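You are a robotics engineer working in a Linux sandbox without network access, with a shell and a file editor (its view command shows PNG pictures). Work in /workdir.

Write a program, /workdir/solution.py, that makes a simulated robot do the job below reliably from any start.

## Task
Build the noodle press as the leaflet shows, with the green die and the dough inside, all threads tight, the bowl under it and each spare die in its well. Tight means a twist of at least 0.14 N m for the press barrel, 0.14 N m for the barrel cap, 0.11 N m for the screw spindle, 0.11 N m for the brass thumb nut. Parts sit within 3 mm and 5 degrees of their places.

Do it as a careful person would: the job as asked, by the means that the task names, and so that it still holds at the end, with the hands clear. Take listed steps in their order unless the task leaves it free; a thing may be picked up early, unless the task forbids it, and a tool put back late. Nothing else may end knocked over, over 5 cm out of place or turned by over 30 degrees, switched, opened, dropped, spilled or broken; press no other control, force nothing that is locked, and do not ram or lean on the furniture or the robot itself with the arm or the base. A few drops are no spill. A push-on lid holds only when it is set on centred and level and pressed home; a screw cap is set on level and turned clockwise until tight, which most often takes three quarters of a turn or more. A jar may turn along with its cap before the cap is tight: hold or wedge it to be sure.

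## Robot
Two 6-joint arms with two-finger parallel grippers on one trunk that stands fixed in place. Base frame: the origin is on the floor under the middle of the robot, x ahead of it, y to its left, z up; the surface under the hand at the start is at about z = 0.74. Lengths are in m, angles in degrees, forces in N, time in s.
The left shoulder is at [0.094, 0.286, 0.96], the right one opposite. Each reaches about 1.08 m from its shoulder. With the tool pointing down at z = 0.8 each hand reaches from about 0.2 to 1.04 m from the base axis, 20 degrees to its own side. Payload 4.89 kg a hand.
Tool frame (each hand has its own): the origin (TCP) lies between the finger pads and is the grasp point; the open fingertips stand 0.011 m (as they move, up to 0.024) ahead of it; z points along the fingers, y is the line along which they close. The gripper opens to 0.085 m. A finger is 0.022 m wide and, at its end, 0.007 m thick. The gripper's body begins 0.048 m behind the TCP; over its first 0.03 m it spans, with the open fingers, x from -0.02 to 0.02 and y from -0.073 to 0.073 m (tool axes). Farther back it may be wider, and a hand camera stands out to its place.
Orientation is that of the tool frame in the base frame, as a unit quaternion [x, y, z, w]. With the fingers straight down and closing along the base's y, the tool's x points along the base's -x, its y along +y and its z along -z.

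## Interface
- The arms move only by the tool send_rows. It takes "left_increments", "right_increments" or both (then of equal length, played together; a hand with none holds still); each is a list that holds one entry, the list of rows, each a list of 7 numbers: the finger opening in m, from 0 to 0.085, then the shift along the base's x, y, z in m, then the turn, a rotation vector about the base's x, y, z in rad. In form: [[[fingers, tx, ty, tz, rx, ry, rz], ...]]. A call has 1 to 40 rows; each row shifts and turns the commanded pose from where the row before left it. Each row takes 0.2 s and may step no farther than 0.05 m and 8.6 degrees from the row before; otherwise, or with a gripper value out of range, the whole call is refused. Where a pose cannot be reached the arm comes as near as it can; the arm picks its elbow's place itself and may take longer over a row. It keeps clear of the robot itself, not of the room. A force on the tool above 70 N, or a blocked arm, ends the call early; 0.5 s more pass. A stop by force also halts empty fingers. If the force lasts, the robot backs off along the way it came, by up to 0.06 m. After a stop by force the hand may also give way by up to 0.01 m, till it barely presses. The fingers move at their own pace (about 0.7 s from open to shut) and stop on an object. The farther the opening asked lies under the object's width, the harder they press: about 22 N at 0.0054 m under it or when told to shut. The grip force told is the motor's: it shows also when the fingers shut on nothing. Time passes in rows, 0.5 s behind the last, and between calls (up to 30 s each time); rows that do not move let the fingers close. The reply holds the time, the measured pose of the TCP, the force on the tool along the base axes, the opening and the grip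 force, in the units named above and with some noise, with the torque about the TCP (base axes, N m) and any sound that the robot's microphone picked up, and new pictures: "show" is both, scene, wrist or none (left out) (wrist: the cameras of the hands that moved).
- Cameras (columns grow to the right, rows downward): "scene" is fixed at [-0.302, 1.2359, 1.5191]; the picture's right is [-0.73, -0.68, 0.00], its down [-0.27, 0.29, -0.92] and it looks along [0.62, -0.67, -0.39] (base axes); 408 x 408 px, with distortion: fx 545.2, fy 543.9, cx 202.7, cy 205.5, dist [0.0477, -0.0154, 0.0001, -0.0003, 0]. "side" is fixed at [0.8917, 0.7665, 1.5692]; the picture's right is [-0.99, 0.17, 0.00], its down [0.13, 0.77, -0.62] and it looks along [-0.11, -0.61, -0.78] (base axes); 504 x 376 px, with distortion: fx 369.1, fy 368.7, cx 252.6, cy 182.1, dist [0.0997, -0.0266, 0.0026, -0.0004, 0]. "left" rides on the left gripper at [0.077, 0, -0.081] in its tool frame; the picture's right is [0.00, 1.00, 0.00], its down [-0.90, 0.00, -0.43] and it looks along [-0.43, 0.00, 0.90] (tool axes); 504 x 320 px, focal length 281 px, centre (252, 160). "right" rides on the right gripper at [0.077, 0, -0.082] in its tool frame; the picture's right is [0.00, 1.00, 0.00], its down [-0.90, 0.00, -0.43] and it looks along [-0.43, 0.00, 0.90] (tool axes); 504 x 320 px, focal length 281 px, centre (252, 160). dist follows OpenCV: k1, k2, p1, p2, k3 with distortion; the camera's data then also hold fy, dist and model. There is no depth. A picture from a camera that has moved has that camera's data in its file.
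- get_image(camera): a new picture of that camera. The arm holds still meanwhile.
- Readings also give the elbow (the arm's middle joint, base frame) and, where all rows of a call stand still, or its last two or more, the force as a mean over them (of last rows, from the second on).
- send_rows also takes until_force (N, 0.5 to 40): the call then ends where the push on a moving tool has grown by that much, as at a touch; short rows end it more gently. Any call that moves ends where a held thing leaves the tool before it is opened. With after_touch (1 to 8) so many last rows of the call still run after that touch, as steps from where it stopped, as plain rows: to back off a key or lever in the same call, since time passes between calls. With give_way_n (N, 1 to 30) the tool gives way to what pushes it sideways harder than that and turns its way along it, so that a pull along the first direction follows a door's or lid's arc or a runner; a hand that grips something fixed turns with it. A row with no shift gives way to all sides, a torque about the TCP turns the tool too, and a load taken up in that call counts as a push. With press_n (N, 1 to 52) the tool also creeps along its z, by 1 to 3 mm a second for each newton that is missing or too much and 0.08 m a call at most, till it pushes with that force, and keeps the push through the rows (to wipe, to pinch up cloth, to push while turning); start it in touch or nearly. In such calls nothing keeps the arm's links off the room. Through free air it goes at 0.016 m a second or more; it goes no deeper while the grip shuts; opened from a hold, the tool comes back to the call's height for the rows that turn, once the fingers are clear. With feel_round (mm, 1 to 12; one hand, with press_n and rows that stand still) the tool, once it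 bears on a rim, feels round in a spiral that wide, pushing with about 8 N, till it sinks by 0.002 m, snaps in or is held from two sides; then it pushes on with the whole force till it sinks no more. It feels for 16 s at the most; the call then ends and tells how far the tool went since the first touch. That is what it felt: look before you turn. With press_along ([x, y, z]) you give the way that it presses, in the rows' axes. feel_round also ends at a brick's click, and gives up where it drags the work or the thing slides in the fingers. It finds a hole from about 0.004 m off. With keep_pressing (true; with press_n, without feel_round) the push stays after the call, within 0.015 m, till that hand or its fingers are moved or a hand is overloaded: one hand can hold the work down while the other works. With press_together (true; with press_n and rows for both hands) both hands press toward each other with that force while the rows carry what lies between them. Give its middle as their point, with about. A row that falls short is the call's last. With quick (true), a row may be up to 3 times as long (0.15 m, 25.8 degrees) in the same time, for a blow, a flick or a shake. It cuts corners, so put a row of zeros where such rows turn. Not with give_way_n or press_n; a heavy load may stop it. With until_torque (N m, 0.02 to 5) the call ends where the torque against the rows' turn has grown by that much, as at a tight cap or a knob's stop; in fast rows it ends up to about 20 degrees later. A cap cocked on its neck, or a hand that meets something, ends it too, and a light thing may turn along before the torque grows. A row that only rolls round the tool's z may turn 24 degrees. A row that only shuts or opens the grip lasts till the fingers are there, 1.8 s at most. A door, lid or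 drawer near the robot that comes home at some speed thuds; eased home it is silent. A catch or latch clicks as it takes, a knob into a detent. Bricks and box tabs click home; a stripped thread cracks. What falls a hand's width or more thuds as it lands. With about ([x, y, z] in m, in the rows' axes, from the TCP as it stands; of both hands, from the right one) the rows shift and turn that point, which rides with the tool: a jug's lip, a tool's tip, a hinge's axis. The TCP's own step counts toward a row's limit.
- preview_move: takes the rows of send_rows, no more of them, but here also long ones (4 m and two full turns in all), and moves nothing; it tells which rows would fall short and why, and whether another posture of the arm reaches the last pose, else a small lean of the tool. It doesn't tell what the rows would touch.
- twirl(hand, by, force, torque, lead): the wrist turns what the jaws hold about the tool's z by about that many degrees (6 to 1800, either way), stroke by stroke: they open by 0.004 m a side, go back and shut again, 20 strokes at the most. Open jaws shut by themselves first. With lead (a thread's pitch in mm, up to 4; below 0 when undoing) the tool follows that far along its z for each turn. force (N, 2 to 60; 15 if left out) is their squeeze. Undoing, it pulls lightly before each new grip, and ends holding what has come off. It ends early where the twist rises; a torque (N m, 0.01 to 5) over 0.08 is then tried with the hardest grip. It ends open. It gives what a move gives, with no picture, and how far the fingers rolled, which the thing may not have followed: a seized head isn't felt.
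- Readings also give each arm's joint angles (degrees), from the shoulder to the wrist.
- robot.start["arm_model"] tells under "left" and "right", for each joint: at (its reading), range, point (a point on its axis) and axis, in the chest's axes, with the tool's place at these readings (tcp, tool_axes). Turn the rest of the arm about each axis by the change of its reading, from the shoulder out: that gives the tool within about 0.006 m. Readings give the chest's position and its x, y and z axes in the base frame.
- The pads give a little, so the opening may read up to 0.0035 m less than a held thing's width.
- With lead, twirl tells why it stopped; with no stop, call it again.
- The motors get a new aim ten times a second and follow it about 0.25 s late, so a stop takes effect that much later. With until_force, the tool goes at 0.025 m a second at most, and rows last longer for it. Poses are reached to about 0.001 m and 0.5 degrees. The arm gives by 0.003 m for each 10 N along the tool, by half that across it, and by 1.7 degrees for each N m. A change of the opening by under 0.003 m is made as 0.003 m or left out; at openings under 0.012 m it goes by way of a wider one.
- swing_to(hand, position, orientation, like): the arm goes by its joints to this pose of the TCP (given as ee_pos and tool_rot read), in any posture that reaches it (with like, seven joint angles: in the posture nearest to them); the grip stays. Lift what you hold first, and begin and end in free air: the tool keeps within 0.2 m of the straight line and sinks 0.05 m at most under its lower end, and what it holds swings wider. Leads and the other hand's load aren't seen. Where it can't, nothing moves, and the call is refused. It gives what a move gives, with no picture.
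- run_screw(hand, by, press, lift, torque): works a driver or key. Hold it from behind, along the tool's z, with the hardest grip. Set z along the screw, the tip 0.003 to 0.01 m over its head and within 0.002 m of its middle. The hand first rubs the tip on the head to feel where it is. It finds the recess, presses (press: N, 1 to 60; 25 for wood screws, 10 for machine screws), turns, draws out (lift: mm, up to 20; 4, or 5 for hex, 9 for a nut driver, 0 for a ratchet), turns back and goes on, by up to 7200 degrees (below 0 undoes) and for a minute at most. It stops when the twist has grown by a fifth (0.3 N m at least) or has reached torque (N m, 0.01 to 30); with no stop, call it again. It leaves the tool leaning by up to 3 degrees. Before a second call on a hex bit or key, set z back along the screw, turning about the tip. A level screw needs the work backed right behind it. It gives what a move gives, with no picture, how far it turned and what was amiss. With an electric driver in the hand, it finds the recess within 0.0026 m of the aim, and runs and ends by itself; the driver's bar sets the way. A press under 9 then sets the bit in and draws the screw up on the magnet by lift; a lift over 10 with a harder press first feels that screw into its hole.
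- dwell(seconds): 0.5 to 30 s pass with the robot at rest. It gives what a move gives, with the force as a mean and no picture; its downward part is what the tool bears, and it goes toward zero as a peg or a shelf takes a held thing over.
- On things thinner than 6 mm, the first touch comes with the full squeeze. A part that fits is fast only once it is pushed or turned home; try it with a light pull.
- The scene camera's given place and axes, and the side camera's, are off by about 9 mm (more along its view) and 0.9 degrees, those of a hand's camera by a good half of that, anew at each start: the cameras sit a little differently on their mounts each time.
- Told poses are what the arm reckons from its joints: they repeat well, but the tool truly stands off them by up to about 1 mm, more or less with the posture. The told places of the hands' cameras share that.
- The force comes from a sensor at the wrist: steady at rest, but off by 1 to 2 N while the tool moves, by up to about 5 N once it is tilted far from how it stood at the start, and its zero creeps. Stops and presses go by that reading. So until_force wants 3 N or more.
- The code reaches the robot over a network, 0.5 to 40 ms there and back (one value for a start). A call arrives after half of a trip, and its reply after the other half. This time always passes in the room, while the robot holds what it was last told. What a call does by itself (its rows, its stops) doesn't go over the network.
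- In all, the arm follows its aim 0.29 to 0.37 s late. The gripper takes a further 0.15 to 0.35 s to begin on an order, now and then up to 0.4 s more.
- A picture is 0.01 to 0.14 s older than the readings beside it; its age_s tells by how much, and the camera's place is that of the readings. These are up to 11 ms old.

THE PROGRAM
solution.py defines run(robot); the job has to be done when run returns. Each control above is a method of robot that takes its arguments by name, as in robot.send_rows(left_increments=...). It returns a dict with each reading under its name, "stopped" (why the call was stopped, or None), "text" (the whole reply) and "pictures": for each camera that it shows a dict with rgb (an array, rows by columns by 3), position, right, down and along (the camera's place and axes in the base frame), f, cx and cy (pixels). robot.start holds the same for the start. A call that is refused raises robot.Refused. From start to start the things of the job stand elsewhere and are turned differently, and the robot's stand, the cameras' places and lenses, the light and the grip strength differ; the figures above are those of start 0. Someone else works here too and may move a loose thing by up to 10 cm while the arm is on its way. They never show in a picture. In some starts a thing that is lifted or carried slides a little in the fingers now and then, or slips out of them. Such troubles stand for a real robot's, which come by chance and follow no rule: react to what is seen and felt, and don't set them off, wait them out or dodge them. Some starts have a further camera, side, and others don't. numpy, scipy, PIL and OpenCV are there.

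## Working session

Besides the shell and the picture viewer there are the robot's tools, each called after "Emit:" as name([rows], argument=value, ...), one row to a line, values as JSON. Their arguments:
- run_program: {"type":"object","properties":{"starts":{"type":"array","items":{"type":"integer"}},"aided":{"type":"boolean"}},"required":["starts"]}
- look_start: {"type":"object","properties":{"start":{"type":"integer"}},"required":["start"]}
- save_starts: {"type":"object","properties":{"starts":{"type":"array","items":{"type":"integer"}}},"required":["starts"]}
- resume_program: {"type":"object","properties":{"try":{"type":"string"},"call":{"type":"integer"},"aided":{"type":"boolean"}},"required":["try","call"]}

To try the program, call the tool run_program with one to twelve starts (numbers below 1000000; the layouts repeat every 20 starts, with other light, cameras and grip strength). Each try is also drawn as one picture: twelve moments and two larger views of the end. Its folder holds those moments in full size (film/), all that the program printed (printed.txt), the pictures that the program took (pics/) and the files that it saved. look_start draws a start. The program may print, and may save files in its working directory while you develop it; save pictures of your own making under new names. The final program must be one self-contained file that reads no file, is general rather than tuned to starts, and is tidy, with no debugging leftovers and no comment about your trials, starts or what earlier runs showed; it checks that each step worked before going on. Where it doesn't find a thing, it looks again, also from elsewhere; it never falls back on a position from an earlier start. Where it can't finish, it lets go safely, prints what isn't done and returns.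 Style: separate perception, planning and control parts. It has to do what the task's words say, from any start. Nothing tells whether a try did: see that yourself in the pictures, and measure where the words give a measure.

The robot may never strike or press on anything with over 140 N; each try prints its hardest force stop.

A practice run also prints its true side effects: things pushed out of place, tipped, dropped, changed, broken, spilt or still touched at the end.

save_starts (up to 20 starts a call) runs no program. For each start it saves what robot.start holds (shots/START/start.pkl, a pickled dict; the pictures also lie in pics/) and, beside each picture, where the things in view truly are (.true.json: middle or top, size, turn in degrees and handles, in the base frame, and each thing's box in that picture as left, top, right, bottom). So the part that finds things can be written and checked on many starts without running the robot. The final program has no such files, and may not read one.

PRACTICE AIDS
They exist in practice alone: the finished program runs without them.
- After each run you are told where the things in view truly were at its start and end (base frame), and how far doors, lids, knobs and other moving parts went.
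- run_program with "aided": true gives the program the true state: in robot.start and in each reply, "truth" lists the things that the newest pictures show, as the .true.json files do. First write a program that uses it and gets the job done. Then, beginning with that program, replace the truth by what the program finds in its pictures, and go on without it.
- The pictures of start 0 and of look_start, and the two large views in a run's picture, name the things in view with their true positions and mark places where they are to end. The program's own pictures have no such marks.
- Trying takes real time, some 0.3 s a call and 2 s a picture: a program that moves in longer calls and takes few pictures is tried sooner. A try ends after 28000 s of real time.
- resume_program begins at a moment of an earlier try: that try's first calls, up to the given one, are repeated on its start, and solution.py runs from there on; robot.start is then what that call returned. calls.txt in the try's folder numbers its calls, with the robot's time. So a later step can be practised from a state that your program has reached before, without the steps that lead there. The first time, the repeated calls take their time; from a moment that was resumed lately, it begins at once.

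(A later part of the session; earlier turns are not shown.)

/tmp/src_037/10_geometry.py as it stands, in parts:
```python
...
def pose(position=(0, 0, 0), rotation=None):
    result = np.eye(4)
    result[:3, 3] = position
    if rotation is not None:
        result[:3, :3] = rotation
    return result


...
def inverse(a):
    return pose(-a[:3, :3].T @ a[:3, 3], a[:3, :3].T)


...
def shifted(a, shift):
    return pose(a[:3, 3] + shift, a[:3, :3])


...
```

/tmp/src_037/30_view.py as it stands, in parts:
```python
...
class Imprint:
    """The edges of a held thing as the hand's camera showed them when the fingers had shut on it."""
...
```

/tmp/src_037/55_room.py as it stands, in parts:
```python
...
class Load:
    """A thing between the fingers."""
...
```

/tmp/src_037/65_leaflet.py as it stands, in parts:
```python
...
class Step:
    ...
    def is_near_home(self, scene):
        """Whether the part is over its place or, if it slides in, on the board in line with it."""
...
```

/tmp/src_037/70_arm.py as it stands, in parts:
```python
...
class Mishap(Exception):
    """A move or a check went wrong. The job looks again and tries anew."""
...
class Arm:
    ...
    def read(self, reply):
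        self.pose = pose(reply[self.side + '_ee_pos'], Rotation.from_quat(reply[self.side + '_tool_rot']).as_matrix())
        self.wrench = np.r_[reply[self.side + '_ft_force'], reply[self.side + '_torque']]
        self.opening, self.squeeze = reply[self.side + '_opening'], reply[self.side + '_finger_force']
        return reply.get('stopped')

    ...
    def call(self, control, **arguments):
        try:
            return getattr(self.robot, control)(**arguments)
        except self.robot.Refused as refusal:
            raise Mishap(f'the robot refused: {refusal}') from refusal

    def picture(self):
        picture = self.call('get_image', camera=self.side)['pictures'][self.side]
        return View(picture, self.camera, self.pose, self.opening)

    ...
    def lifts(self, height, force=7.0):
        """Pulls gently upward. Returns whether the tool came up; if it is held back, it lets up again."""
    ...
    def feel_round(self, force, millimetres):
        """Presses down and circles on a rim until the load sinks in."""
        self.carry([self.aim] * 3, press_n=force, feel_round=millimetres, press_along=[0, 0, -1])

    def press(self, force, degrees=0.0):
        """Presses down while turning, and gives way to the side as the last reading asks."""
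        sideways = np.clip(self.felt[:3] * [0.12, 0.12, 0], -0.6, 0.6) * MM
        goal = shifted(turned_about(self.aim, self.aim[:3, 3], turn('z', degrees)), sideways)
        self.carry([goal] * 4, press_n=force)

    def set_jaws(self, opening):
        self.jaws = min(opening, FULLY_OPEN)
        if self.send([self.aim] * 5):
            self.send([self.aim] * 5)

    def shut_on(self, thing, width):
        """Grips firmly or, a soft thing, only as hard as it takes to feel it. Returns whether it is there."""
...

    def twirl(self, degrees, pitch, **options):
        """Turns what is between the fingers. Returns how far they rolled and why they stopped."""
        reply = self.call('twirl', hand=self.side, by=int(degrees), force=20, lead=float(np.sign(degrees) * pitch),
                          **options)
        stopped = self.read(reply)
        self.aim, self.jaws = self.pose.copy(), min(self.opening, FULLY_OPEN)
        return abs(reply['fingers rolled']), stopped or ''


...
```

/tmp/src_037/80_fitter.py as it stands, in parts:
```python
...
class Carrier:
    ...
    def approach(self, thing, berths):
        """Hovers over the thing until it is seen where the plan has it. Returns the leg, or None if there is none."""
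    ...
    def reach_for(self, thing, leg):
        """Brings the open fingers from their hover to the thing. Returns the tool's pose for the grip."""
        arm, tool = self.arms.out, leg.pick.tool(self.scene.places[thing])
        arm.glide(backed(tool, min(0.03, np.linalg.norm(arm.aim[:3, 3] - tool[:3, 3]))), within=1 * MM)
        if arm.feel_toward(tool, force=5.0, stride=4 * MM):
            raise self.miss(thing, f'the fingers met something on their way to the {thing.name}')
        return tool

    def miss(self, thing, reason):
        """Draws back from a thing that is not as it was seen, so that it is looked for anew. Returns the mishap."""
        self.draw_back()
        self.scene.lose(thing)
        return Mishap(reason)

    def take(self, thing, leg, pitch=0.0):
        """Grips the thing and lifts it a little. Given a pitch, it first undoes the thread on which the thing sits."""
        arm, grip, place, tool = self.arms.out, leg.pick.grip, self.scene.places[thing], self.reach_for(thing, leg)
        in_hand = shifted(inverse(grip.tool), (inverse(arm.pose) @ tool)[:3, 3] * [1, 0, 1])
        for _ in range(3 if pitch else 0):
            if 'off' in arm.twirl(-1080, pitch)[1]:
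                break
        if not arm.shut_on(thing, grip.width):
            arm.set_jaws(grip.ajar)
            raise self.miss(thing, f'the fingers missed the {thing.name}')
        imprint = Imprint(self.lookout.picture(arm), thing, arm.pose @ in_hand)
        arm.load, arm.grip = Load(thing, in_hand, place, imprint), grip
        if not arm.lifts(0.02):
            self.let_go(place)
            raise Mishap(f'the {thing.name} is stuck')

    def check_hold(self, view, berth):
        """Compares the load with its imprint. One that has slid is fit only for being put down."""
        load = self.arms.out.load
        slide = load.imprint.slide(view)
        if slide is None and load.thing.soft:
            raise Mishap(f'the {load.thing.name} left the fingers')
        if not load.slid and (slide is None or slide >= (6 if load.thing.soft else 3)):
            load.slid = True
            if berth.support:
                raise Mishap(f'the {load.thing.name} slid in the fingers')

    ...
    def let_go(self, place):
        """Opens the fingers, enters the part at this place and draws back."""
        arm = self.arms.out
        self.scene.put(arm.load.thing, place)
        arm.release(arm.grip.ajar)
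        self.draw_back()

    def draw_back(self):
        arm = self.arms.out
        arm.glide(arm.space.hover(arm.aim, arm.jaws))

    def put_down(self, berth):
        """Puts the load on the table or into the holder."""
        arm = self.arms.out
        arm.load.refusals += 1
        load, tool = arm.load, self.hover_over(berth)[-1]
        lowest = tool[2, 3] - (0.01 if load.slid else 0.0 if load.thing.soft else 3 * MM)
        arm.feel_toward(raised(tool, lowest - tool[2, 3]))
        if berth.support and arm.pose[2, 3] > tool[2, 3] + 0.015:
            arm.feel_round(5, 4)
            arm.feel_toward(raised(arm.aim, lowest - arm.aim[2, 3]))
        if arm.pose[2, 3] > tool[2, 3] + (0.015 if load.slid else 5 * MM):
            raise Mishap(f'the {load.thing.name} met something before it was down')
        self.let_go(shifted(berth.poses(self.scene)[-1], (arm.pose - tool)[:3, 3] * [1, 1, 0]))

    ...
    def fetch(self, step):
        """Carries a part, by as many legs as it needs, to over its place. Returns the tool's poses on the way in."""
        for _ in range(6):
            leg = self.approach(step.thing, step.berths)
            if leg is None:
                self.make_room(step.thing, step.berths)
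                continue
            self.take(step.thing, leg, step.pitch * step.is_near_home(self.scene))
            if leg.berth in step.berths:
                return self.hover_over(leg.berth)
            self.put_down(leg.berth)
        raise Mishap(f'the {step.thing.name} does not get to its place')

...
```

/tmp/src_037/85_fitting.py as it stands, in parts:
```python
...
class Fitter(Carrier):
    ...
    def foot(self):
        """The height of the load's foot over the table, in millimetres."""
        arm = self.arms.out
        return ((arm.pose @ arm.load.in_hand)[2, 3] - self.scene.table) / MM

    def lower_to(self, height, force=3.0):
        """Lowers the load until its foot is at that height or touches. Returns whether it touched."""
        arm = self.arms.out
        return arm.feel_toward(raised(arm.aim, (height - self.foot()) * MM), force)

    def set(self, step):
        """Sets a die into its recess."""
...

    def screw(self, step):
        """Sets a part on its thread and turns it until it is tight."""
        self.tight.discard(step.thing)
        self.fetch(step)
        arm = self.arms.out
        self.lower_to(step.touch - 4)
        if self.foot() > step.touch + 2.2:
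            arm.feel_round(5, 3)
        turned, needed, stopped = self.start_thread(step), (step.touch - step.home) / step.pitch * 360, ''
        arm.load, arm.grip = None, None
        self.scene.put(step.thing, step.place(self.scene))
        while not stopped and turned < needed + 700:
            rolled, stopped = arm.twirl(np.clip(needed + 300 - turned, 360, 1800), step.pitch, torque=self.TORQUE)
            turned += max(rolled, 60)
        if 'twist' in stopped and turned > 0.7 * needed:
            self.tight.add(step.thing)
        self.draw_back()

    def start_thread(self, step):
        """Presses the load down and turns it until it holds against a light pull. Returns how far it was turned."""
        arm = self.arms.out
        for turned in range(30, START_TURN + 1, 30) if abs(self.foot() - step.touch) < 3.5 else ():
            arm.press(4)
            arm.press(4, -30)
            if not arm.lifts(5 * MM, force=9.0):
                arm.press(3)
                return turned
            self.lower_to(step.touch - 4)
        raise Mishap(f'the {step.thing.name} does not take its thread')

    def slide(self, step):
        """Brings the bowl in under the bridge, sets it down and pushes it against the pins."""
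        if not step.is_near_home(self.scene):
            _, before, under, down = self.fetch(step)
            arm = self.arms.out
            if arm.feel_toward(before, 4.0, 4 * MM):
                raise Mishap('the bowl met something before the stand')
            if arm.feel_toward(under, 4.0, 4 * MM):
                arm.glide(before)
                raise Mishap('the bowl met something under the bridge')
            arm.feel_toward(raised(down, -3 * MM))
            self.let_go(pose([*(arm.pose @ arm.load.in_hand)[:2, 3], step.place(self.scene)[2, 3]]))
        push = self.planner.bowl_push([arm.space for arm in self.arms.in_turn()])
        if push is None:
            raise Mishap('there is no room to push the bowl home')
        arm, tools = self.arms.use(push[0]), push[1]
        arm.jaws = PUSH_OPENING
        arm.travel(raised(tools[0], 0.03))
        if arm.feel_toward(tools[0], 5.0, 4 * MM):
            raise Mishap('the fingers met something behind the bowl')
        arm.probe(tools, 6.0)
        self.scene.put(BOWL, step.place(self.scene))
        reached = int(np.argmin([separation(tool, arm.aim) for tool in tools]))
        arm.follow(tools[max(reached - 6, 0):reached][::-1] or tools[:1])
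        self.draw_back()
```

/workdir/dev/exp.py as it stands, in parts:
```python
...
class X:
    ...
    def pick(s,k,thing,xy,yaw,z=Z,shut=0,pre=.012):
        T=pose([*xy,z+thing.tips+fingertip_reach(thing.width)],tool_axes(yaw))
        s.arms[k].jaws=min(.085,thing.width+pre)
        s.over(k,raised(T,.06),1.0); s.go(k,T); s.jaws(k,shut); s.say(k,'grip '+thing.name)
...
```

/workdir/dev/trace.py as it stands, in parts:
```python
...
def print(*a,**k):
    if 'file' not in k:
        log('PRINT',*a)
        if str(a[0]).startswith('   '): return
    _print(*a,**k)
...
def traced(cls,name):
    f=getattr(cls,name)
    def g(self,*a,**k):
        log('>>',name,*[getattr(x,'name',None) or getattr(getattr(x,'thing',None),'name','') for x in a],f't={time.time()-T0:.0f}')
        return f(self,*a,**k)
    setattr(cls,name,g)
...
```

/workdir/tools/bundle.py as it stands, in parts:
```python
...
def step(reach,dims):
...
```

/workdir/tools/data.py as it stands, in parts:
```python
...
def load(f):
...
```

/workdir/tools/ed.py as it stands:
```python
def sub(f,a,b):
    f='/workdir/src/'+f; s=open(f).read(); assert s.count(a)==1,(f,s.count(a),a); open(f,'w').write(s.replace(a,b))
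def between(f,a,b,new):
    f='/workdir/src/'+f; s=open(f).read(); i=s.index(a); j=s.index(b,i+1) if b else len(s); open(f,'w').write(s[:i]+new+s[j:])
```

Emit:
resume_program(try="037_start208", call=273, aided=true)

```text
start 208: the program ran to its end; ended at 679 s after 1 calls; force stops 0; side effects: np head is still touched; picture: runs/039_start208/film.png
truly, at the start (base frame, m): noodle press stand middle [0.78, 0.002, 0.79], turned -91.0 degrees; enamel bowl middle [0.604, 0.391, 0.762], turned -108.0 degrees; green noodle die middle [0.786, -0.441, 0.746], turned -177.0 degrees; white noodle die middle [0.752, -0.208, 0.746], turned 161.0 degrees; orange noodle die middle [0.618, -0.075, 0.746], turned 26.0 degrees; blue noodle die middle [0.861, -0.365, 0.746], turned 158.0 degrees; rice dough middle [0.762, 0.4, 0.761], turned 101.0 degrees; brass piston middle [0.995, 0.196, 0.754], turned 173.0 degrees; red hand wheel middle [0.605, -0.451, 0.746], turned 137.0 degrees; press barrel middle [0.539, 0.035, 0.767], turned -112.0 degrees; barrel cap middle [0.665, 0.211, 0.754], turned -54.0 degrees; screw spindle middle [0.515, -0.102, 0.752], turned -74.0 degrees; brass thumb nut middle [0.828, -0.276, 0.749], turned 74.0 degrees; spindle holder middle [0.635, -0.24, 0.755], turned -90.0 degrees; green saucer middle [0.77, 0.3, 0.743], turned -90.0 degrees
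truly, at the end (base frame, m): noodle press stand middle [0.779, 0.003, 0.79], turned -92.0 degrees; enamel bowl middle [0.782, 0.038, 0.782], turned -85.0 degrees; green noodle die middle [0.781, 0.038, 0.843], turned -179.0 degrees; white noodle die middle [0.717, -0.094, 0.762], turned 160.0 degrees; orange noodle die middle [0.775, -0.096, 0.762], turned 91.0 degrees; blue noodle die middle [0.837, -0.097, 0.762], turned 156.0 degrees; rice dough middle [0.781, 0.038, 0.87], turned 98.0 degrees; brass piston middle [0.781, 0.038, 0.905], turned 165.0 degrees; red hand wheel middle [0.605, -0.451, 0.746], turned 137.0 degrees; press barrel middle [0.781, 0.038, 0.875], turned -103.0 degrees; barrel cap middle [0.781, 0.038, 0.932], turned 34.0 degrees; screw spindle middle [0.515, -0.102, 0.752], turned -74.0 degrees; brass thumb nut middle [0.828, -0.276, 0.749], turned 74.0 degrees; green saucer middle [0.77, 0.3, 0.743], turned -90.0 degrees; spindle holder middle [0.635, -0.24, 0.755], turned -90.0 degrees; leaflet middle [1.034, -0.262, 0.873], turned -97.0 degrees
['clock: 678.7', 'left_ee_pos: [0.7805, 0.038, 0.9464]', 'left_tool_rot: [-0.695, 0.719, -0.002, -0.001]', 'left_ft_force: [-0.3, -0.4, -2.0]', 'left_torque: [0.02, -0.05, 0.02]', 'left_opening: 0.0577', 'left_finger_force: 41.0', "left joints allow a turn about the tool's z of: [280.0, -60.0]", "stopped in row 11 (left hand): the force on the tool changed by as much as was asked; the commanded pose now lies on the row's line, as far along as the tool got"]
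noodle press stand [0.779, 0.003, 0.79] 0 -92.0
brass piston [0.781, 0.038, 0.905] 0 165.0
press barrel [0.781, 0.038, 0.875] 0 -103.0
barrel cap [0.781, 0.038, 0.932] 0 34.0
```

Emit:
resume_program(try="037_start208", call=274, aided=true)

```text
start 208: the program ran to its end; ended at 695 s after 1 calls; force stops 0; side effects: np head is still touched; picture: runs/040_start208/film.png
truly, at the start (base frame, m): noodle press stand middle [0.78, 0.002, 0.79], turned -91.0 degrees; enamel bowl middle [0.604, 0.391, 0.762], turned -108.0 degrees; green noodle die middle [0.786, -0.441, 0.746], turned -177.0 degrees; white noodle die middle [0.752, -0.208, 0.746], turned 161.0 degrees; orange noodle die middle [0.618, -0.075, 0.746], turned 26.0 degrees; blue noodle die middle [0.861, -0.365, 0.746], turned 158.0 degrees; rice dough middle [0.762, 0.4, 0.761], turned 101.0 degrees; brass piston middle [0.995, 0.196, 0.754], turned 173.0 degrees; red hand wheel middle [0.605, -0.451, 0.746], turned 137.0 degrees; press barrel middle [0.539, 0.035, 0.767], turned -112.0 degrees; barrel cap middle [0.665, 0.211, 0.754], turned -54.0 degrees; screw spindle middle [0.515, -0.102, 0.752], turned -74.0 degrees; brass thumb nut middle [0.828, -0.276, 0.749], turned 74.0 degrees; spindle holder middle [0.635, -0.24, 0.755], turned -90.0 degrees; green saucer middle [0.77, 0.3, 0.743], turned -90.0 degrees
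truly, at the end (base frame, m): noodle press stand middle [0.779, 0.003, 0.79], turned -92.0 degrees; enamel bowl middle [0.782, 0.038, 0.782], turned -85.0 degrees; white noodle die middle [0.717, -0.093, 0.762], turned 160.0 degrees; orange noodle die middle [0.775, -0.095, 0.762], turned 91.0 degrees; blue noodle die middle [0.837, -0.097, 0.762], turned 156.0 degrees; red hand wheel middle [0.605, -0.451, 0.746], turned 137.0 degrees; press barrel middle [0.78, 0.038, 0.875], turned -103.0 degrees; barrel cap middle [0.78, 0.038, 0.932], turned 34.0 degrees; screw spindle middle [0.515, -0.102, 0.752], turned -74.0 degrees; brass thumb nut middle [0.828, -0.276, 0.749], turned 74.0 degrees; green saucer middle [0.77, 0.3, 0.743], turned -90.0 degrees; spindle holder middle [0.635, -0.24, 0.755], turned -90.0 degrees; leaflet middle [1.034, -0.262, 0.873], turned -97.0 degrees
['clock: 694.8', 'left_ee_pos: [0.7805, 0.0373, 0.9418]', 'left_tool_rot: [-0.695, 0.719, -0.002, -0.002]', 'left_ft_force: [-1.6, 0.7, 0.8]', 'left_mean force: [0.49, -0.2, 2.08]', 'left_torque: [0.05, -0.04, -0.03]', 'left_opening: 0.0577', 'left_finger_force: 40.5', "left joints allow a turn about the tool's z of: [280.0, -60.0]", 'the left tool went since the first touch: [0.0001, 0.0, 0.0]', 'stopped in row 3 (left hand): it sank and bears again, or is held from two sides; the commanded pose is now the measured one']
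noodle press stand [0.779, 0.003, 0.79] 0 -92.0
press barrel [0.78, 0.038, 0.875] 0 -103.0
barrel cap [0.78, 0.038, 0.932] 0 34.0
```

Emit:
resume_program(try="037_start208", call=275, aided=true)

```text
start 208: the program ran to its end; ended at 696 s after 1 calls; force stops 0; side effects: np head is still touched; picture: runs/041_start208/film.png
truly, at the start (base frame, m): noodle press stand middle [0.78, 0.002, 0.79], turned -91.0 degrees; enamel bowl middle [0.604, 0.391, 0.762], turned -108.0 degrees; green noodle die middle [0.786, -0.441, 0.746], turned -177.0 degrees; white noodle die middle [0.752, -0.208, 0.746], turned 161.0 degrees; orange noodle die middle [0.618, -0.075, 0.746], turned 26.0 degrees; blue noodle die middle [0.861, -0.365, 0.746], turned 158.0 degrees; rice dough middle [0.762, 0.4, 0.761], turned 101.0 degrees; brass piston middle [0.995, 0.196, 0.754], turned 173.0 degrees; red hand wheel middle [0.605, -0.451, 0.746], turned 137.0 degrees; press barrel middle [0.539, 0.035, 0.767], turned -112.0 degrees; barrel cap middle [0.665, 0.211, 0.754], turned -54.0 degrees; screw spindle middle [0.515, -0.102, 0.752], turned -74.0 degrees; brass thumb nut middle [0.828, -0.276, 0.749], turned 74.0 degrees; spindle holder middle [0.635, -0.24, 0.755], turned -90.0 degrees; green saucer middle [0.77, 0.3, 0.743], turned -90.0 degrees
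truly, at the end (base frame, m): noodle press stand middle [0.779, 0.003, 0.79], turned -92.0 degrees; enamel bowl middle [0.782, 0.038, 0.782], turned -85.0 degrees; white noodle die middle [0.717, -0.094, 0.762], turned 160.0 degrees; orange noodle die middle [0.775, -0.095, 0.762], turned 91.0 degrees; blue noodle die middle [0.837, -0.097, 0.762], turned 156.0 degrees; red hand wheel middle [0.605, -0.451, 0.746], turned 137.0 degrees; press barrel middle [0.78, 0.038, 0.875], turned -103.0 degrees; barrel cap middle [0.78, 0.038, 0.932], turned 34.0 degrees; screw spindle middle [0.515, -0.102, 0.752], turned -74.0 degrees; brass thumb nut middle [0.828, -0.276, 0.749], turned 74.0 degrees; green saucer middle [0.77, 0.3, 0.743], turned -90.0 degrees; spindle holder middle [0.635, -0.24, 0.755], turned -90.0 degrees; leaflet middle [1.034, -0.262, 0.873], turned -97.0 degrees
['clock: 696.1', 'left_ee_pos: [0.7805, 0.0373, 0.9418]', 'left_tool_rot: [-0.696, 0.718, -0.001, -0.002]', 'left_ft_force: [-0.9, 0.2, -2.4]', 'left_torque: [0.0, 0.0, 0.01]', 'left_opening: 0.0577', 'left_finger_force: 40.7', "left joints allow a turn about the tool's z of: [280.0, -60.0]", "stopped in row 4 (left hand): the force on the tool changed by as much as was asked; the commanded pose now lies on the row's line, as far along as the tool got"]
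noodle press stand [0.779, 0.003, 0.79] 0 -92.0
press barrel [0.78, 0.038, 0.875] 0 -103.0
barrel cap [0.78, 0.038, 0.932] 0 34.0
```

Emit:
resume_program(try="037_start208", call=291, aided=true)

```text
start 208: the program ran to its end; ended at 801 s after 1 calls; force stops 0; side effects: none; picture: runs/042_start208/film.png
truly, at the start (base frame, m): noodle press stand middle [0.78, 0.002, 0.79], turned -91.0 degrees; enamel bowl middle [0.604, 0.391, 0.762], turned -108.0 degrees; green noodle die middle [0.786, -0.441, 0.746], turned -177.0 degrees; white noodle die middle [0.752, -0.208, 0.746], turned 161.0 degrees; orange noodle die middle [0.618, -0.075, 0.746], turned 26.0 degrees; blue noodle die middle [0.861, -0.365, 0.746], turned 158.0 degrees; rice dough middle [0.762, 0.4, 0.761], turned 101.0 degrees; brass piston middle [0.995, 0.196, 0.754], turned 173.0 degrees; red hand wheel middle [0.605, -0.451, 0.746], turned 137.0 degrees; press barrel middle [0.539, 0.035, 0.767], turned -112.0 degrees; barrel cap middle [0.665, 0.211, 0.754], turned -54.0 degrees; screw spindle middle [0.515, -0.102, 0.752], turned -74.0 degrees; brass thumb nut middle [0.828, -0.276, 0.749], turned 74.0 degrees; spindle holder middle [0.635, -0.24, 0.755], turned -90.0 degrees; green saucer middle [0.77, 0.3, 0.743], turned -90.0 degrees
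truly, at the end (base frame, m): noodle press stand middle [0.779, 0.003, 0.79], turned -92.0 degrees; enamel bowl middle [0.782, 0.038, 0.782], turned -85.0 degrees; white noodle die middle [0.717, -0.094, 0.762], turned 160.0 degrees; orange noodle die middle [0.775, -0.095, 0.762], turned 91.0 degrees; blue noodle die middle [0.837, -0.097, 0.762], turned 156.0 degrees; red hand wheel middle [0.605, -0.451, 0.746], turned 137.0 degrees; press barrel middle [0.78, 0.038, 0.882], turned 24.0 degrees; barrel cap middle [0.78, 0.038, 0.939], turned 164.0 degrees; screw spindle middle [0.515, -0.102, 0.752], turned -74.0 degrees; brass thumb nut middle [0.828, -0.276, 0.749], turned 74.0 degrees; green saucer middle [0.77, 0.3, 0.743], turned -90.0 degrees; spindle holder middle [0.635, -0.24, 0.755], turned -90.0 degrees; leaflet middle [1.034, -0.262, 0.873], turned -97.0 degrees
['clock: 800.9', 'left_ee_pos: [0.7806, 0.0379, 0.9438]', 'left_tool_rot: [0.9, -0.436, -0.001, 0.002]', 'left_ft_force: [-0.1, -0.3, 0.3]', 'left_mean force: [0.06, -0.19, 0.24]', 'left_torque: [0.03, -0.02, 0.01]', 'left_opening: 0.072', 'left_finger_force: 0.0', 'fingers rolled: -850.0', 'strokes: 6']
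noodle press stand [0.779, 0.003, 0.79] 0 -92.0
press barrel [0.78, 0.038, 0.882] 0 24.0
barrel cap [0.78, 0.038, 0.939] 0 164.0
```

Emit:
resume_program(try="037_start208", call=293, aided=true)

```text
start 208: the program ran to its end; ended at 936 s after 1 calls; force stops 0; side effects: none; picture: runs/043_start208/film.png
truly, at the start (base frame, m): noodle press stand middle [0.78, 0.002, 0.79], turned -91.0 degrees; enamel bowl middle [0.604, 0.391, 0.762], turned -108.0 degrees; green noodle die middle [0.786, -0.441, 0.746], turned -177.0 degrees; white noodle die middle [0.752, -0.208, 0.746], turned 161.0 degrees; orange noodle die middle [0.618, -0.075, 0.746], turned 26.0 degrees; blue noodle die middle [0.861, -0.365, 0.746], turned 158.0 degrees; rice dough middle [0.762, 0.4, 0.761], turned 101.0 degrees; brass piston middle [0.995, 0.196, 0.754], turned 173.0 degrees; red hand wheel middle [0.605, -0.451, 0.746], turned 137.0 degrees; press barrel middle [0.539, 0.035, 0.767], turned -112.0 degrees; barrel cap middle [0.665, 0.211, 0.754], turned -54.0 degrees; screw spindle middle [0.515, -0.102, 0.752], turned -74.0 degrees; brass thumb nut middle [0.828, -0.276, 0.749], turned 74.0 degrees; spindle holder middle [0.635, -0.24, 0.755], turned -90.0 degrees; green saucer middle [0.77, 0.3, 0.743], turned -90.0 degrees
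truly, at the end (base frame, m): noodle press stand middle [0.779, 0.003, 0.79], turned -92.0 degrees; enamel bowl middle [0.782, 0.038, 0.782], turned -85.0 degrees; white noodle die middle [0.717, -0.094, 0.762], turned 160.0 degrees; orange noodle die middle [0.775, -0.095, 0.762], turned 91.0 degrees; blue noodle die middle [0.837, -0.097, 0.762], turned 156.0 degrees; red hand wheel middle [0.605, -0.451, 0.746], turned 137.0 degrees; press barrel middle [0.78, 0.038, 0.884], turned 25.0 degrees; barrel cap middle [0.78, 0.038, 0.941], turned 165.0 degrees; screw spindle middle [0.515, -0.102, 0.752], turned -74.0 degrees; brass thumb nut middle [0.828, -0.276, 0.749], turned 74.0 degrees; green saucer middle [0.77, 0.3, 0.743], turned -90.0 degrees; spindle holder middle [0.635, -0.24, 0.755], turned -90.0 degrees; leaflet middle [1.034, -0.262, 0.873], turned -97.0 degrees
['clock: 935.9', 'left_ee_pos: [0.7785, 0.0379, 0.9536]', 'left_tool_rot: [0.898, -0.439, 0.003, -0.003]', 'left_ft_force: [-0.7, -0.5, -0.4]', 'left_mean force: [-0.18, -0.25, -0.2]', 'left_torque: [0.08, -0.1, 0.0]', 'left_opening: 0.072', 'left_finger_force: 0.0', 'fingers rolled: -720.0', 'strokes: 5']
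noodle press stand [0.779, 0.003, 0.79] 0 -92.0
press barrel [0.78, 0.038, 0.884] 0 25.0
barrel cap [0.78, 0.038, 0.941] 0 165.0
```

```bash
cd /workdir && cat dev/restore.py; ls dev; python3 - <<'EOF'
import json,glob
for n in ('307','312','321'):
    d=json.load(open(f'runs/037_start208/pics/{n}_left.json')); print(n,d.get('position'))
EOF
cat > solution.py <<'EOF'
import numpy as np
def show(tag,r,robot):
    t={x['name']:x for x in robot.get_image(camera='left').get('truth',[])}
    print(tag,np.round(np.array(r['left_ee_pos'])*1e3,1),r['left_ft_force'],r['left_torque'][2],r['left_opening'],(r['stopped'] or '')[:70],[(k[-6:],t[k]['centre'][2],t[k]['yaw']) for k in('press barrel','barrel cap') if k in t])
def run(robot):
    show('start',robot.start,robot)
    R=lambda rows,**k: robot.send_rows(left_increments=[rows],**k)
    show('pull 7',R([[0,0,0,.002,0,0,0]]*5,until_force=7),robot)
    show('wait',R([[0,0,0,0,0,0,0]]*5),robot)
    show('pull 7',R([[0,0,0,.002,0,0,0]]*5,until_force=7),robot)
    show('wait',R([[0,0,0,0,0,0,0]]*5),robot)
    for i in range(3):
        show('back 5',R([[0,0,0,0,0,0,.03]]*3,until_torque=.1),robot)
    show('pull 7',R([[0,0,0,.002,0,0,0]]*5,until_force=7),robot)
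EOF
```

```text
# dev: rebuild a Job from a record of an earlier try (for resume_program)
def restored(robot,folder,call):
    st=dict(pickle.load(open('/workdir/shots/10/start.pkl','rb'))); st.update(robot.start); st['arm_model']=pickle.load(open('/workdir/shots/10/start.pkl','rb'))['arm_model']; robot.start=st
    R=[r for r in pickle.load(open(f'/workdir/runs/{folder}/rec.pkl','rb'))]; T={t.name:t for t in NAMES.values()}
    job=Job(robot); past=[r for r in R if r['call']<=call]; r=past[-1]; nxt=next((q for q in R if q['call']>call),r)
    for arm in job.arms.both:
        q=[q for q in R if q['side']==arm.side][-1]; arm.camera.mount,arm.camera.wood,arm.camera.calibrated=q['mount'],q['wood'],True
        if arm.side==r['side']: job.arms.out=arm
    job.scene.places={T[n]:p for n,p in nxt['places'].items()}; job.scene.mounted=[T[n] for n in nxt['mounted']]
    job.scene.top=next((q['top'] for q in R if q['top'] is not None),np.ones(MAP_SIZE[::-1],np.uint8)); CALLS[0]=call
    return job
def run(robot):
    try: experiment(Spy(robot))
    except Exception: log(traceback.format_exc()); _print(traceback.format_exc()[-700:])
    pickle.dump(REC,open('rec.pkl','wb')); _print('calls',CALLS[0],'s',round(time.time()-T0))
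collect.py
e1.py
e10.py
e11.py
e12.py
e13.py
e14.py
e15.py
e16.py
e2.py
e3.py
e4.py
e5.py
e6.py
e7.py
e8.py
e9.py
exp.py
inject.py
restore.py
trace.py
truthy.py
307 [0.5862, 0.2115, 0.8449]
312 [0.7777, -0.0392, 1.0391]
321 [0.7767, -0.0381, 1.0884]
```

Emit:
resume_program(try="037_start208", call=274, aided=true)

```text
start 208: the program ran to its end; ended at 706 s after 17 calls; force stops 0; side effects: np head is still touched; picture: runs/044_start208/film.png
truly, at the start (base frame, m): noodle press stand middle [0.78, 0.002, 0.79], turned -91.0 degrees; enamel bowl middle [0.604, 0.391, 0.762], turned -108.0 degrees; green noodle die middle [0.786, -0.441, 0.746], turned -177.0 degrees; white noodle die middle [0.752, -0.208, 0.746], turned 161.0 degrees; orange noodle die middle [0.618, -0.075, 0.746], turned 26.0 degrees; blue noodle die middle [0.861, -0.365, 0.746], turned 158.0 degrees; rice dough middle [0.762, 0.4, 0.761], turned 101.0 degrees; brass piston middle [0.995, 0.196, 0.754], turned 173.0 degrees; red hand wheel middle [0.605, -0.451, 0.746], turned 137.0 degrees; press barrel middle [0.539, 0.035, 0.767], turned -112.0 degrees; barrel cap middle [0.665, 0.211, 0.754], turned -54.0 degrees; screw spindle middle [0.515, -0.102, 0.752], turned -74.0 degrees; brass thumb nut middle [0.828, -0.276, 0.749], turned 74.0 degrees; spindle holder middle [0.635, -0.24, 0.755], turned -90.0 degrees; green saucer middle [0.77, 0.3, 0.743], turned -90.0 degrees
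truly, at the end (base frame, m): noodle press stand middle [0.779, 0.003, 0.79], turned -92.0 degrees; enamel bowl middle [0.782, 0.038, 0.782], turned -85.0 degrees; white noodle die middle [0.717, -0.093, 0.762], turned 160.0 degrees; orange noodle die middle [0.775, -0.095, 0.762], turned 91.0 degrees; blue noodle die middle [0.837, -0.097, 0.762], turned 156.0 degrees; red hand wheel middle [0.605, -0.451, 0.746], turned 137.0 degrees; press barrel middle [0.78, 0.038, 0.875], turned -98.0 degrees; barrel cap middle [0.78, 0.038, 0.932], turned 40.0 degrees; screw spindle middle [0.515, -0.102, 0.752], turned -74.0 degrees; brass thumb nut middle [0.828, -0.276, 0.749], turned 74.0 degrees; green saucer middle [0.77, 0.3, 0.743], turned -90.0 degrees; spindle holder middle [0.635, -0.24, 0.755], turned -90.0 degrees; leaflet middle [1.034, -0.262, 0.873], turned -97.0 degrees
start [780.5  37.3 941.8] [-1.6, 0.7, 0.8] -0.03 0.0577 stopped in row 3 (left hand): it sank and bears again, or is held from [('barrel', 0.875, -103.0), ('el cap', 0.932, 34.0)]
pull 7 [780.4  37.3 941.9] [-1.0, -0.1, -2.8] 0.0 0.0577 stopped in row 4 (left hand): the force on the tool changed by as much [('barrel', 0.875, -103.0), ('el cap', 0.932, 34.0)]
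wait [780.4  37.3 941.9] [-0.4, -0.2, -2.8] 0.0 0.0577  [('barrel', 0.875, -103.0), ('el cap', 0.932, 34.0)]
pull 7 [780.4  37.4 941.9] [-1.3, 0.4, -2.3] 0.0 0.0577 stopped in row 4 (left hand): the force on the tool changed by as much [('barrel', 0.875, -103.0), ('el cap', 0.932, 34.0)]
wait [780.4  37.4 941.9] [-0.4, 0.8, -2.7] 0.01 0.0577  [('barrel', 0.875, -103.0), ('el cap', 0.932, 34.0)]
back 5 [780.5  37.4 941.9] [-0.6, 0.3, -3.3] 0.04 0.0577 stopped in row 3 (left hand): the torque grew by the amount asked; the [('barrel', 0.875, -101.0), ('el cap', 0.932, 37.0)]
back 5 [780.5  37.4 941.9] [-0.3, 0.5, -3.2] 0.04 0.0577 stopped in row 3 (left hand): the torque grew by the amount asked; the [('barrel', 0.875, -100.0), ('el cap', 0.932, 39.0)]
back 5 [780.5  37.4 941.9] [-0.5, -0.2, -3.1] 0.04 0.0577 stopped in row 3 (left hand): the torque grew by the amount asked; the [('barrel', 0.875, -98.0), ('el cap', 0.932, 40.0)]
pull 7 [780.5  37.4 942. ] [-1.5, 0.1, -2.5] 0.01 0.0577 stopped in row 4 (left hand): the force on the tool changed by as much [('barrel', 0.875, -98.0), ('el cap', 0.932, 40.0)]
```

```bash
cd /workdir && cat > solution.py <<'EOF'
import numpy as np
def show(tag,r,robot):
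    t={x['name']:x for x in robot.get_image(camera='left').get('truth',[])}
    print(tag,np.round(np.array(r['left_ee_pos'])*1e3,1),r['left_ft_force'],r['left_torque'][2],r['left_opening'],(r['stopped'] or '')[:70],r.get('fingers rolled'),[(k[-6:],t[k]['centre'][2],t[k]['yaw'],t[k]['tilt']) for k in('press barrel','barrel cap') if k in t])
def run(robot):
    show('start',robot.start,robot)
    R=lambda rows,**k: robot.send_rows(left_increments=[rows],**k)
    for i in range(2):
        show('fwd 15',R([[0,0,0,0,0,0,-.087]]*3,until_torque=.2),robot)
    show('back 15',R([[0,0,0,0,0,0,.087]]*3,until_torque=.1),robot)
    show('back 15',R([[0,0,0,0,0,0,.087]]*3,until_torque=.1),robot)
    show('back 5',R([[0,0,0,0,0,0,.03]]*3,until_torque=.1),robot)
    show('pull 7',R([[0,0,0,.002,0,0,0]]*5,until_force=7),robot)
    show('pull 12',R([[0,0,0,.002,0,0,0]]*5,until_force=12),robot)
    show('pull 16',R([[0,0,0,.002,0,0,0]]*5,until_force=16),robot)
EOF
```

```text
(no output)
```

Emit:
resume_program(try="037_start208", call=274, aided=true)

```text
start 208: the program ran to its end; ended at 707 s after 17 calls; force stops 0; side effects: np head is still touched; picture: runs/045_start208/film.png
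truly, at the start (base frame, m): noodle press stand middle [0.78, 0.002, 0.79], turned -91.0 degrees; enamel bowl middle [0.604, 0.391, 0.762], turned -108.0 degrees; green noodle die middle [0.786, -0.441, 0.746], turned -177.0 degrees; white noodle die middle [0.752, -0.208, 0.746], turned 161.0 degrees; orange noodle die middle [0.618, -0.075, 0.746], turned 26.0 degrees; blue noodle die middle [0.861, -0.365, 0.746], turned 158.0 degrees; rice dough middle [0.762, 0.4, 0.761], turned 101.0 degrees; brass piston middle [0.995, 0.196, 0.754], turned 173.0 degrees; red hand wheel middle [0.605, -0.451, 0.746], turned 137.0 degrees; press barrel middle [0.539, 0.035, 0.767], turned -112.0 degrees; barrel cap middle [0.665, 0.211, 0.754], turned -54.0 degrees; screw spindle middle [0.515, -0.102, 0.752], turned -74.0 degrees; brass thumb nut middle [0.828, -0.276, 0.749], turned 74.0 degrees; spindle holder middle [0.635, -0.24, 0.755], turned -90.0 degrees; green saucer middle [0.77, 0.3, 0.743], turned -90.0 degrees
truly, at the end (base frame, m): noodle press stand middle [0.779, 0.003, 0.79], turned -92.0 degrees; enamel bowl middle [0.782, 0.038, 0.782], turned -85.0 degrees; white noodle die middle [0.717, -0.094, 0.762], turned 160.0 degrees; orange noodle die middle [0.775, -0.095, 0.762], turned 91.0 degrees; blue noodle die middle [0.837, -0.097, 0.762], turned 156.0 degrees; brass piston middle [0.781, 0.038, 0.905], turned 165.0 degrees; red hand wheel middle [0.605, -0.451, 0.746], turned 137.0 degrees; press barrel middle [0.78, 0.038, 0.875], turned -103.0 degrees; barrel cap middle [0.781, 0.037, 0.962], turned 39.0 degrees; screw spindle middle [0.515, -0.102, 0.752], turned -74.0 degrees; brass thumb nut middle [0.828, -0.276, 0.749], turned 74.0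 degrees; green saucer middle [0.77, 0.3, 0.743], turned -90.0 degrees; spindle holder middle [0.635, -0.24, 0.755], turned -90.0 degrees; leaflet middle [1.034, -0.262, 0.873], turned -97.0 degrees
start [780.5  37.3 941.8] [-1.6, 0.7, 0.8] -0.03 0.0577 stopped in row 3 (left hand): it sank and bears again, or is held from None [('barrel', 0.875, -103.0, 0), ('el cap', 0.932, 34.0, 0)]
fwd 15 [780.3  37.3 941.7] [-3.7, 2.1, -1.6] 0.03 0.0577  None [('barrel', 0.875, -103.0, 0), ('el cap', 0.932, 19.0, 0)]
fwd 15 [780.1  37.4 941.6] [-3.4, 2.4, -1.4] 0.04 0.0577  None [('barrel', 0.875, -103.0, 0), ('el cap', 0.932, 4.0, 0)]
back 15 [780.3  37.3 941.7] [-3.1, 2.7, -1.1] -0.02 0.0577  None [('barrel', 0.875, -103.0, 0), ('el cap', 0.932, 19.0, 0)]
back 15 [780.5  37.3 941.8] [-3.0, 2.1, 0.4] -0.03 0.0577  None [('barrel', 0.875, -103.0, 0), ('el cap', 0.932, 34.0, 0)]
back 5 [780.6  37.1 941.8] [0.3, -0.5, -0.1] 0.0 0.0577  None [('barrel', 0.875, -103.0, 0), ('el cap', 0.932, 39.0, 0)]
pull 7 [780.5  37.2 951.5] [-0.1, -0.2, -2.4] 0.0 0.0577  None [('barrel', 0.875, -103.0, 0), ('el cap', 0.942, 39.0, 0)]
pull 12 [780.9  36.9 961.5] [0.1, -0.3, -2.4] 0.0 0.0577  None [('barrel', 0.875, -103.0, 0), ('el cap', 0.952, 39.0, 0)]
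pull 16 [781.3  36.6 971.6] [-0.2, -0.5, -2.3] -0.01 0.0577  None [('barrel', 0.875, -103.0, 0), ('el cap', 0.962, 39.0, 0)]
```

```bash
cd /workdir && cat > /tmp/e.py <<'EOF'
exec(open('/workdir/tools/ed.py').read())
between('80_fitter.py','    def take(self','    def check_hold(','''    def grasp(self, thing, leg):
        """Grips the thing and pulls it up a little. Returns whether it came along."""
        arm, grip, place, tool = self.arms.out, leg.pick.grip, self.scene.places[thing], self.reach_for(thing, leg)
        in_hand = shifted(inverse(grip.tool), (inverse(arm.pose) @ tool)[:3, 3] * [1, 0, 1])
        if not arm.shut_on(thing, grip.width):
            arm.set_jaws(grip.ajar)
            raise self.miss(thing, f'the fingers missed the {thing.name}')
        imprint = Imprint(self.lookout.picture(arm), thing, arm.pose @ in_hand)
        arm.load, arm.grip = Load(thing, in_hand, place, imprint), grip
        return arm.lifts(0.02)

    def take(self, thing, leg):
        if not self.grasp(thing, leg):
            self.let_go(self.arms.out.load.origin)
            raise Mishap(f'the {thing.name} is stuck')

''')
sub('80_fitter.py','self.take(step.thing, leg, step.pitch * step.is_near_home(self.scene))','self.take(step.thing, leg)')
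sub('80_fitter.py','''        if arm.pose[2, 3] > tool[2, 3] + (0.015 if load.slid else 5 * MM):
            raise''','''        if arm.pose[2, 3] > tool[2, 3] + (0.015 if load.slid else 5 * MM) and (berth.support or load.refusals < 3):
            raise''')
between('85_fitting.py','    def screw(self','    def slide(','''    def screw(self, step):
        """Sets a part on its thread, unless it sits there already, and turns it until it is tight."""
        self.tight.discard(step.thing)
        resumed = self.regrip(step)
        turned, stopped = 0 if resumed else self.start_thread(step), ''
        arm, needed = self.arms.out, (step.touch - step.home) / step.pitch * 360
        arm.press(3)
        arm.load, arm.grip = None, None
        self.scene.put(step.thing, step.place(self.scene))
        while not stopped and turned < needed + 700:
            rolled, stopped = arm.twirl(np.clip(needed + 300 - turned, 360, 1800), step.pitch, self.TORQUE)
            turned += max(rolled, 60)
        if 'twist' in stopped and (resumed or turned > 0.7 * needed):
            self.tight.add(step.thing)
        self.draw_back()

    def regrip(self, step):
        """Takes hold of a part that its thread holds already. Returns False if the part is elsewhere."""
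        leg = step.is_near_home(self.scene) and self.approach(step.thing, step.berths)
        if not leg or leg.berth not in step.berths:
            return False
        if self.grasp(step.thing, leg):
            raise Mishap(f'the {step.thing.name} lay loose on its thread')
        return True

    def start_thread(self, step):
        """Sets a part on and turns it until it holds against a light pull. Returns how far it was turned."""
        self.fetch(step)
        arm = self.arms.out
        self.lower_to(step.touch - 4)
        if self.foot() > step.touch + 2.2:
            arm.feel_round(5, 3)
        for turned in range(30, START_TURN + 1, 30) if abs(self.foot() - step.touch) < 3.5 else ():
            arm.press(4)
            arm.press(4, -30)
            if not arm.lifts(5 * MM, force=9.0):
                return turned
            self.lower_to(step.touch - 4)
        raise Mishap(f'the {step.thing.name} does not take its thread')

''')
between('70_arm.py','    def twirl(','        stopped = self.read(reply)','''    def twirl(self, degrees, pitch, torque):
        """Screws down what is between the fingers. Returns how far they rolled and why they stopped."""
        reply = self.call('twirl', hand=self.side, by=int(degrees), force=20, lead=float(pitch), torque=torque)
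''')
EOF
python3 /tmp/e.py
cat > dev/inject2.py <<'EOF'
# dev: false negatives in start_thread (once per part): before turning or after it
import random
FAILED=set(); _st=Fitter.start_thread
def start_thread(self,step):
    if step.thing in FAILED: return _st(self,step)
    FAILED.add(step.thing); mode=random.Random(time.time()).choice(['touch','round','after'])
    if mode=='after': _st(self,step)
    else:
        self.fetch(step); self.lower_to(step.touch-4)
        if mode=='round': self.arms.out.feel_round(5,3)
    raise Mishap(f'INJECTED {mode} {step.thing.name}')
Fitter.start_thread=start_thread
traced(Fitter,'regrip')
EOF
python3 build.py dev/trace.py dev/inject2.py
```

```text
(no output)
```

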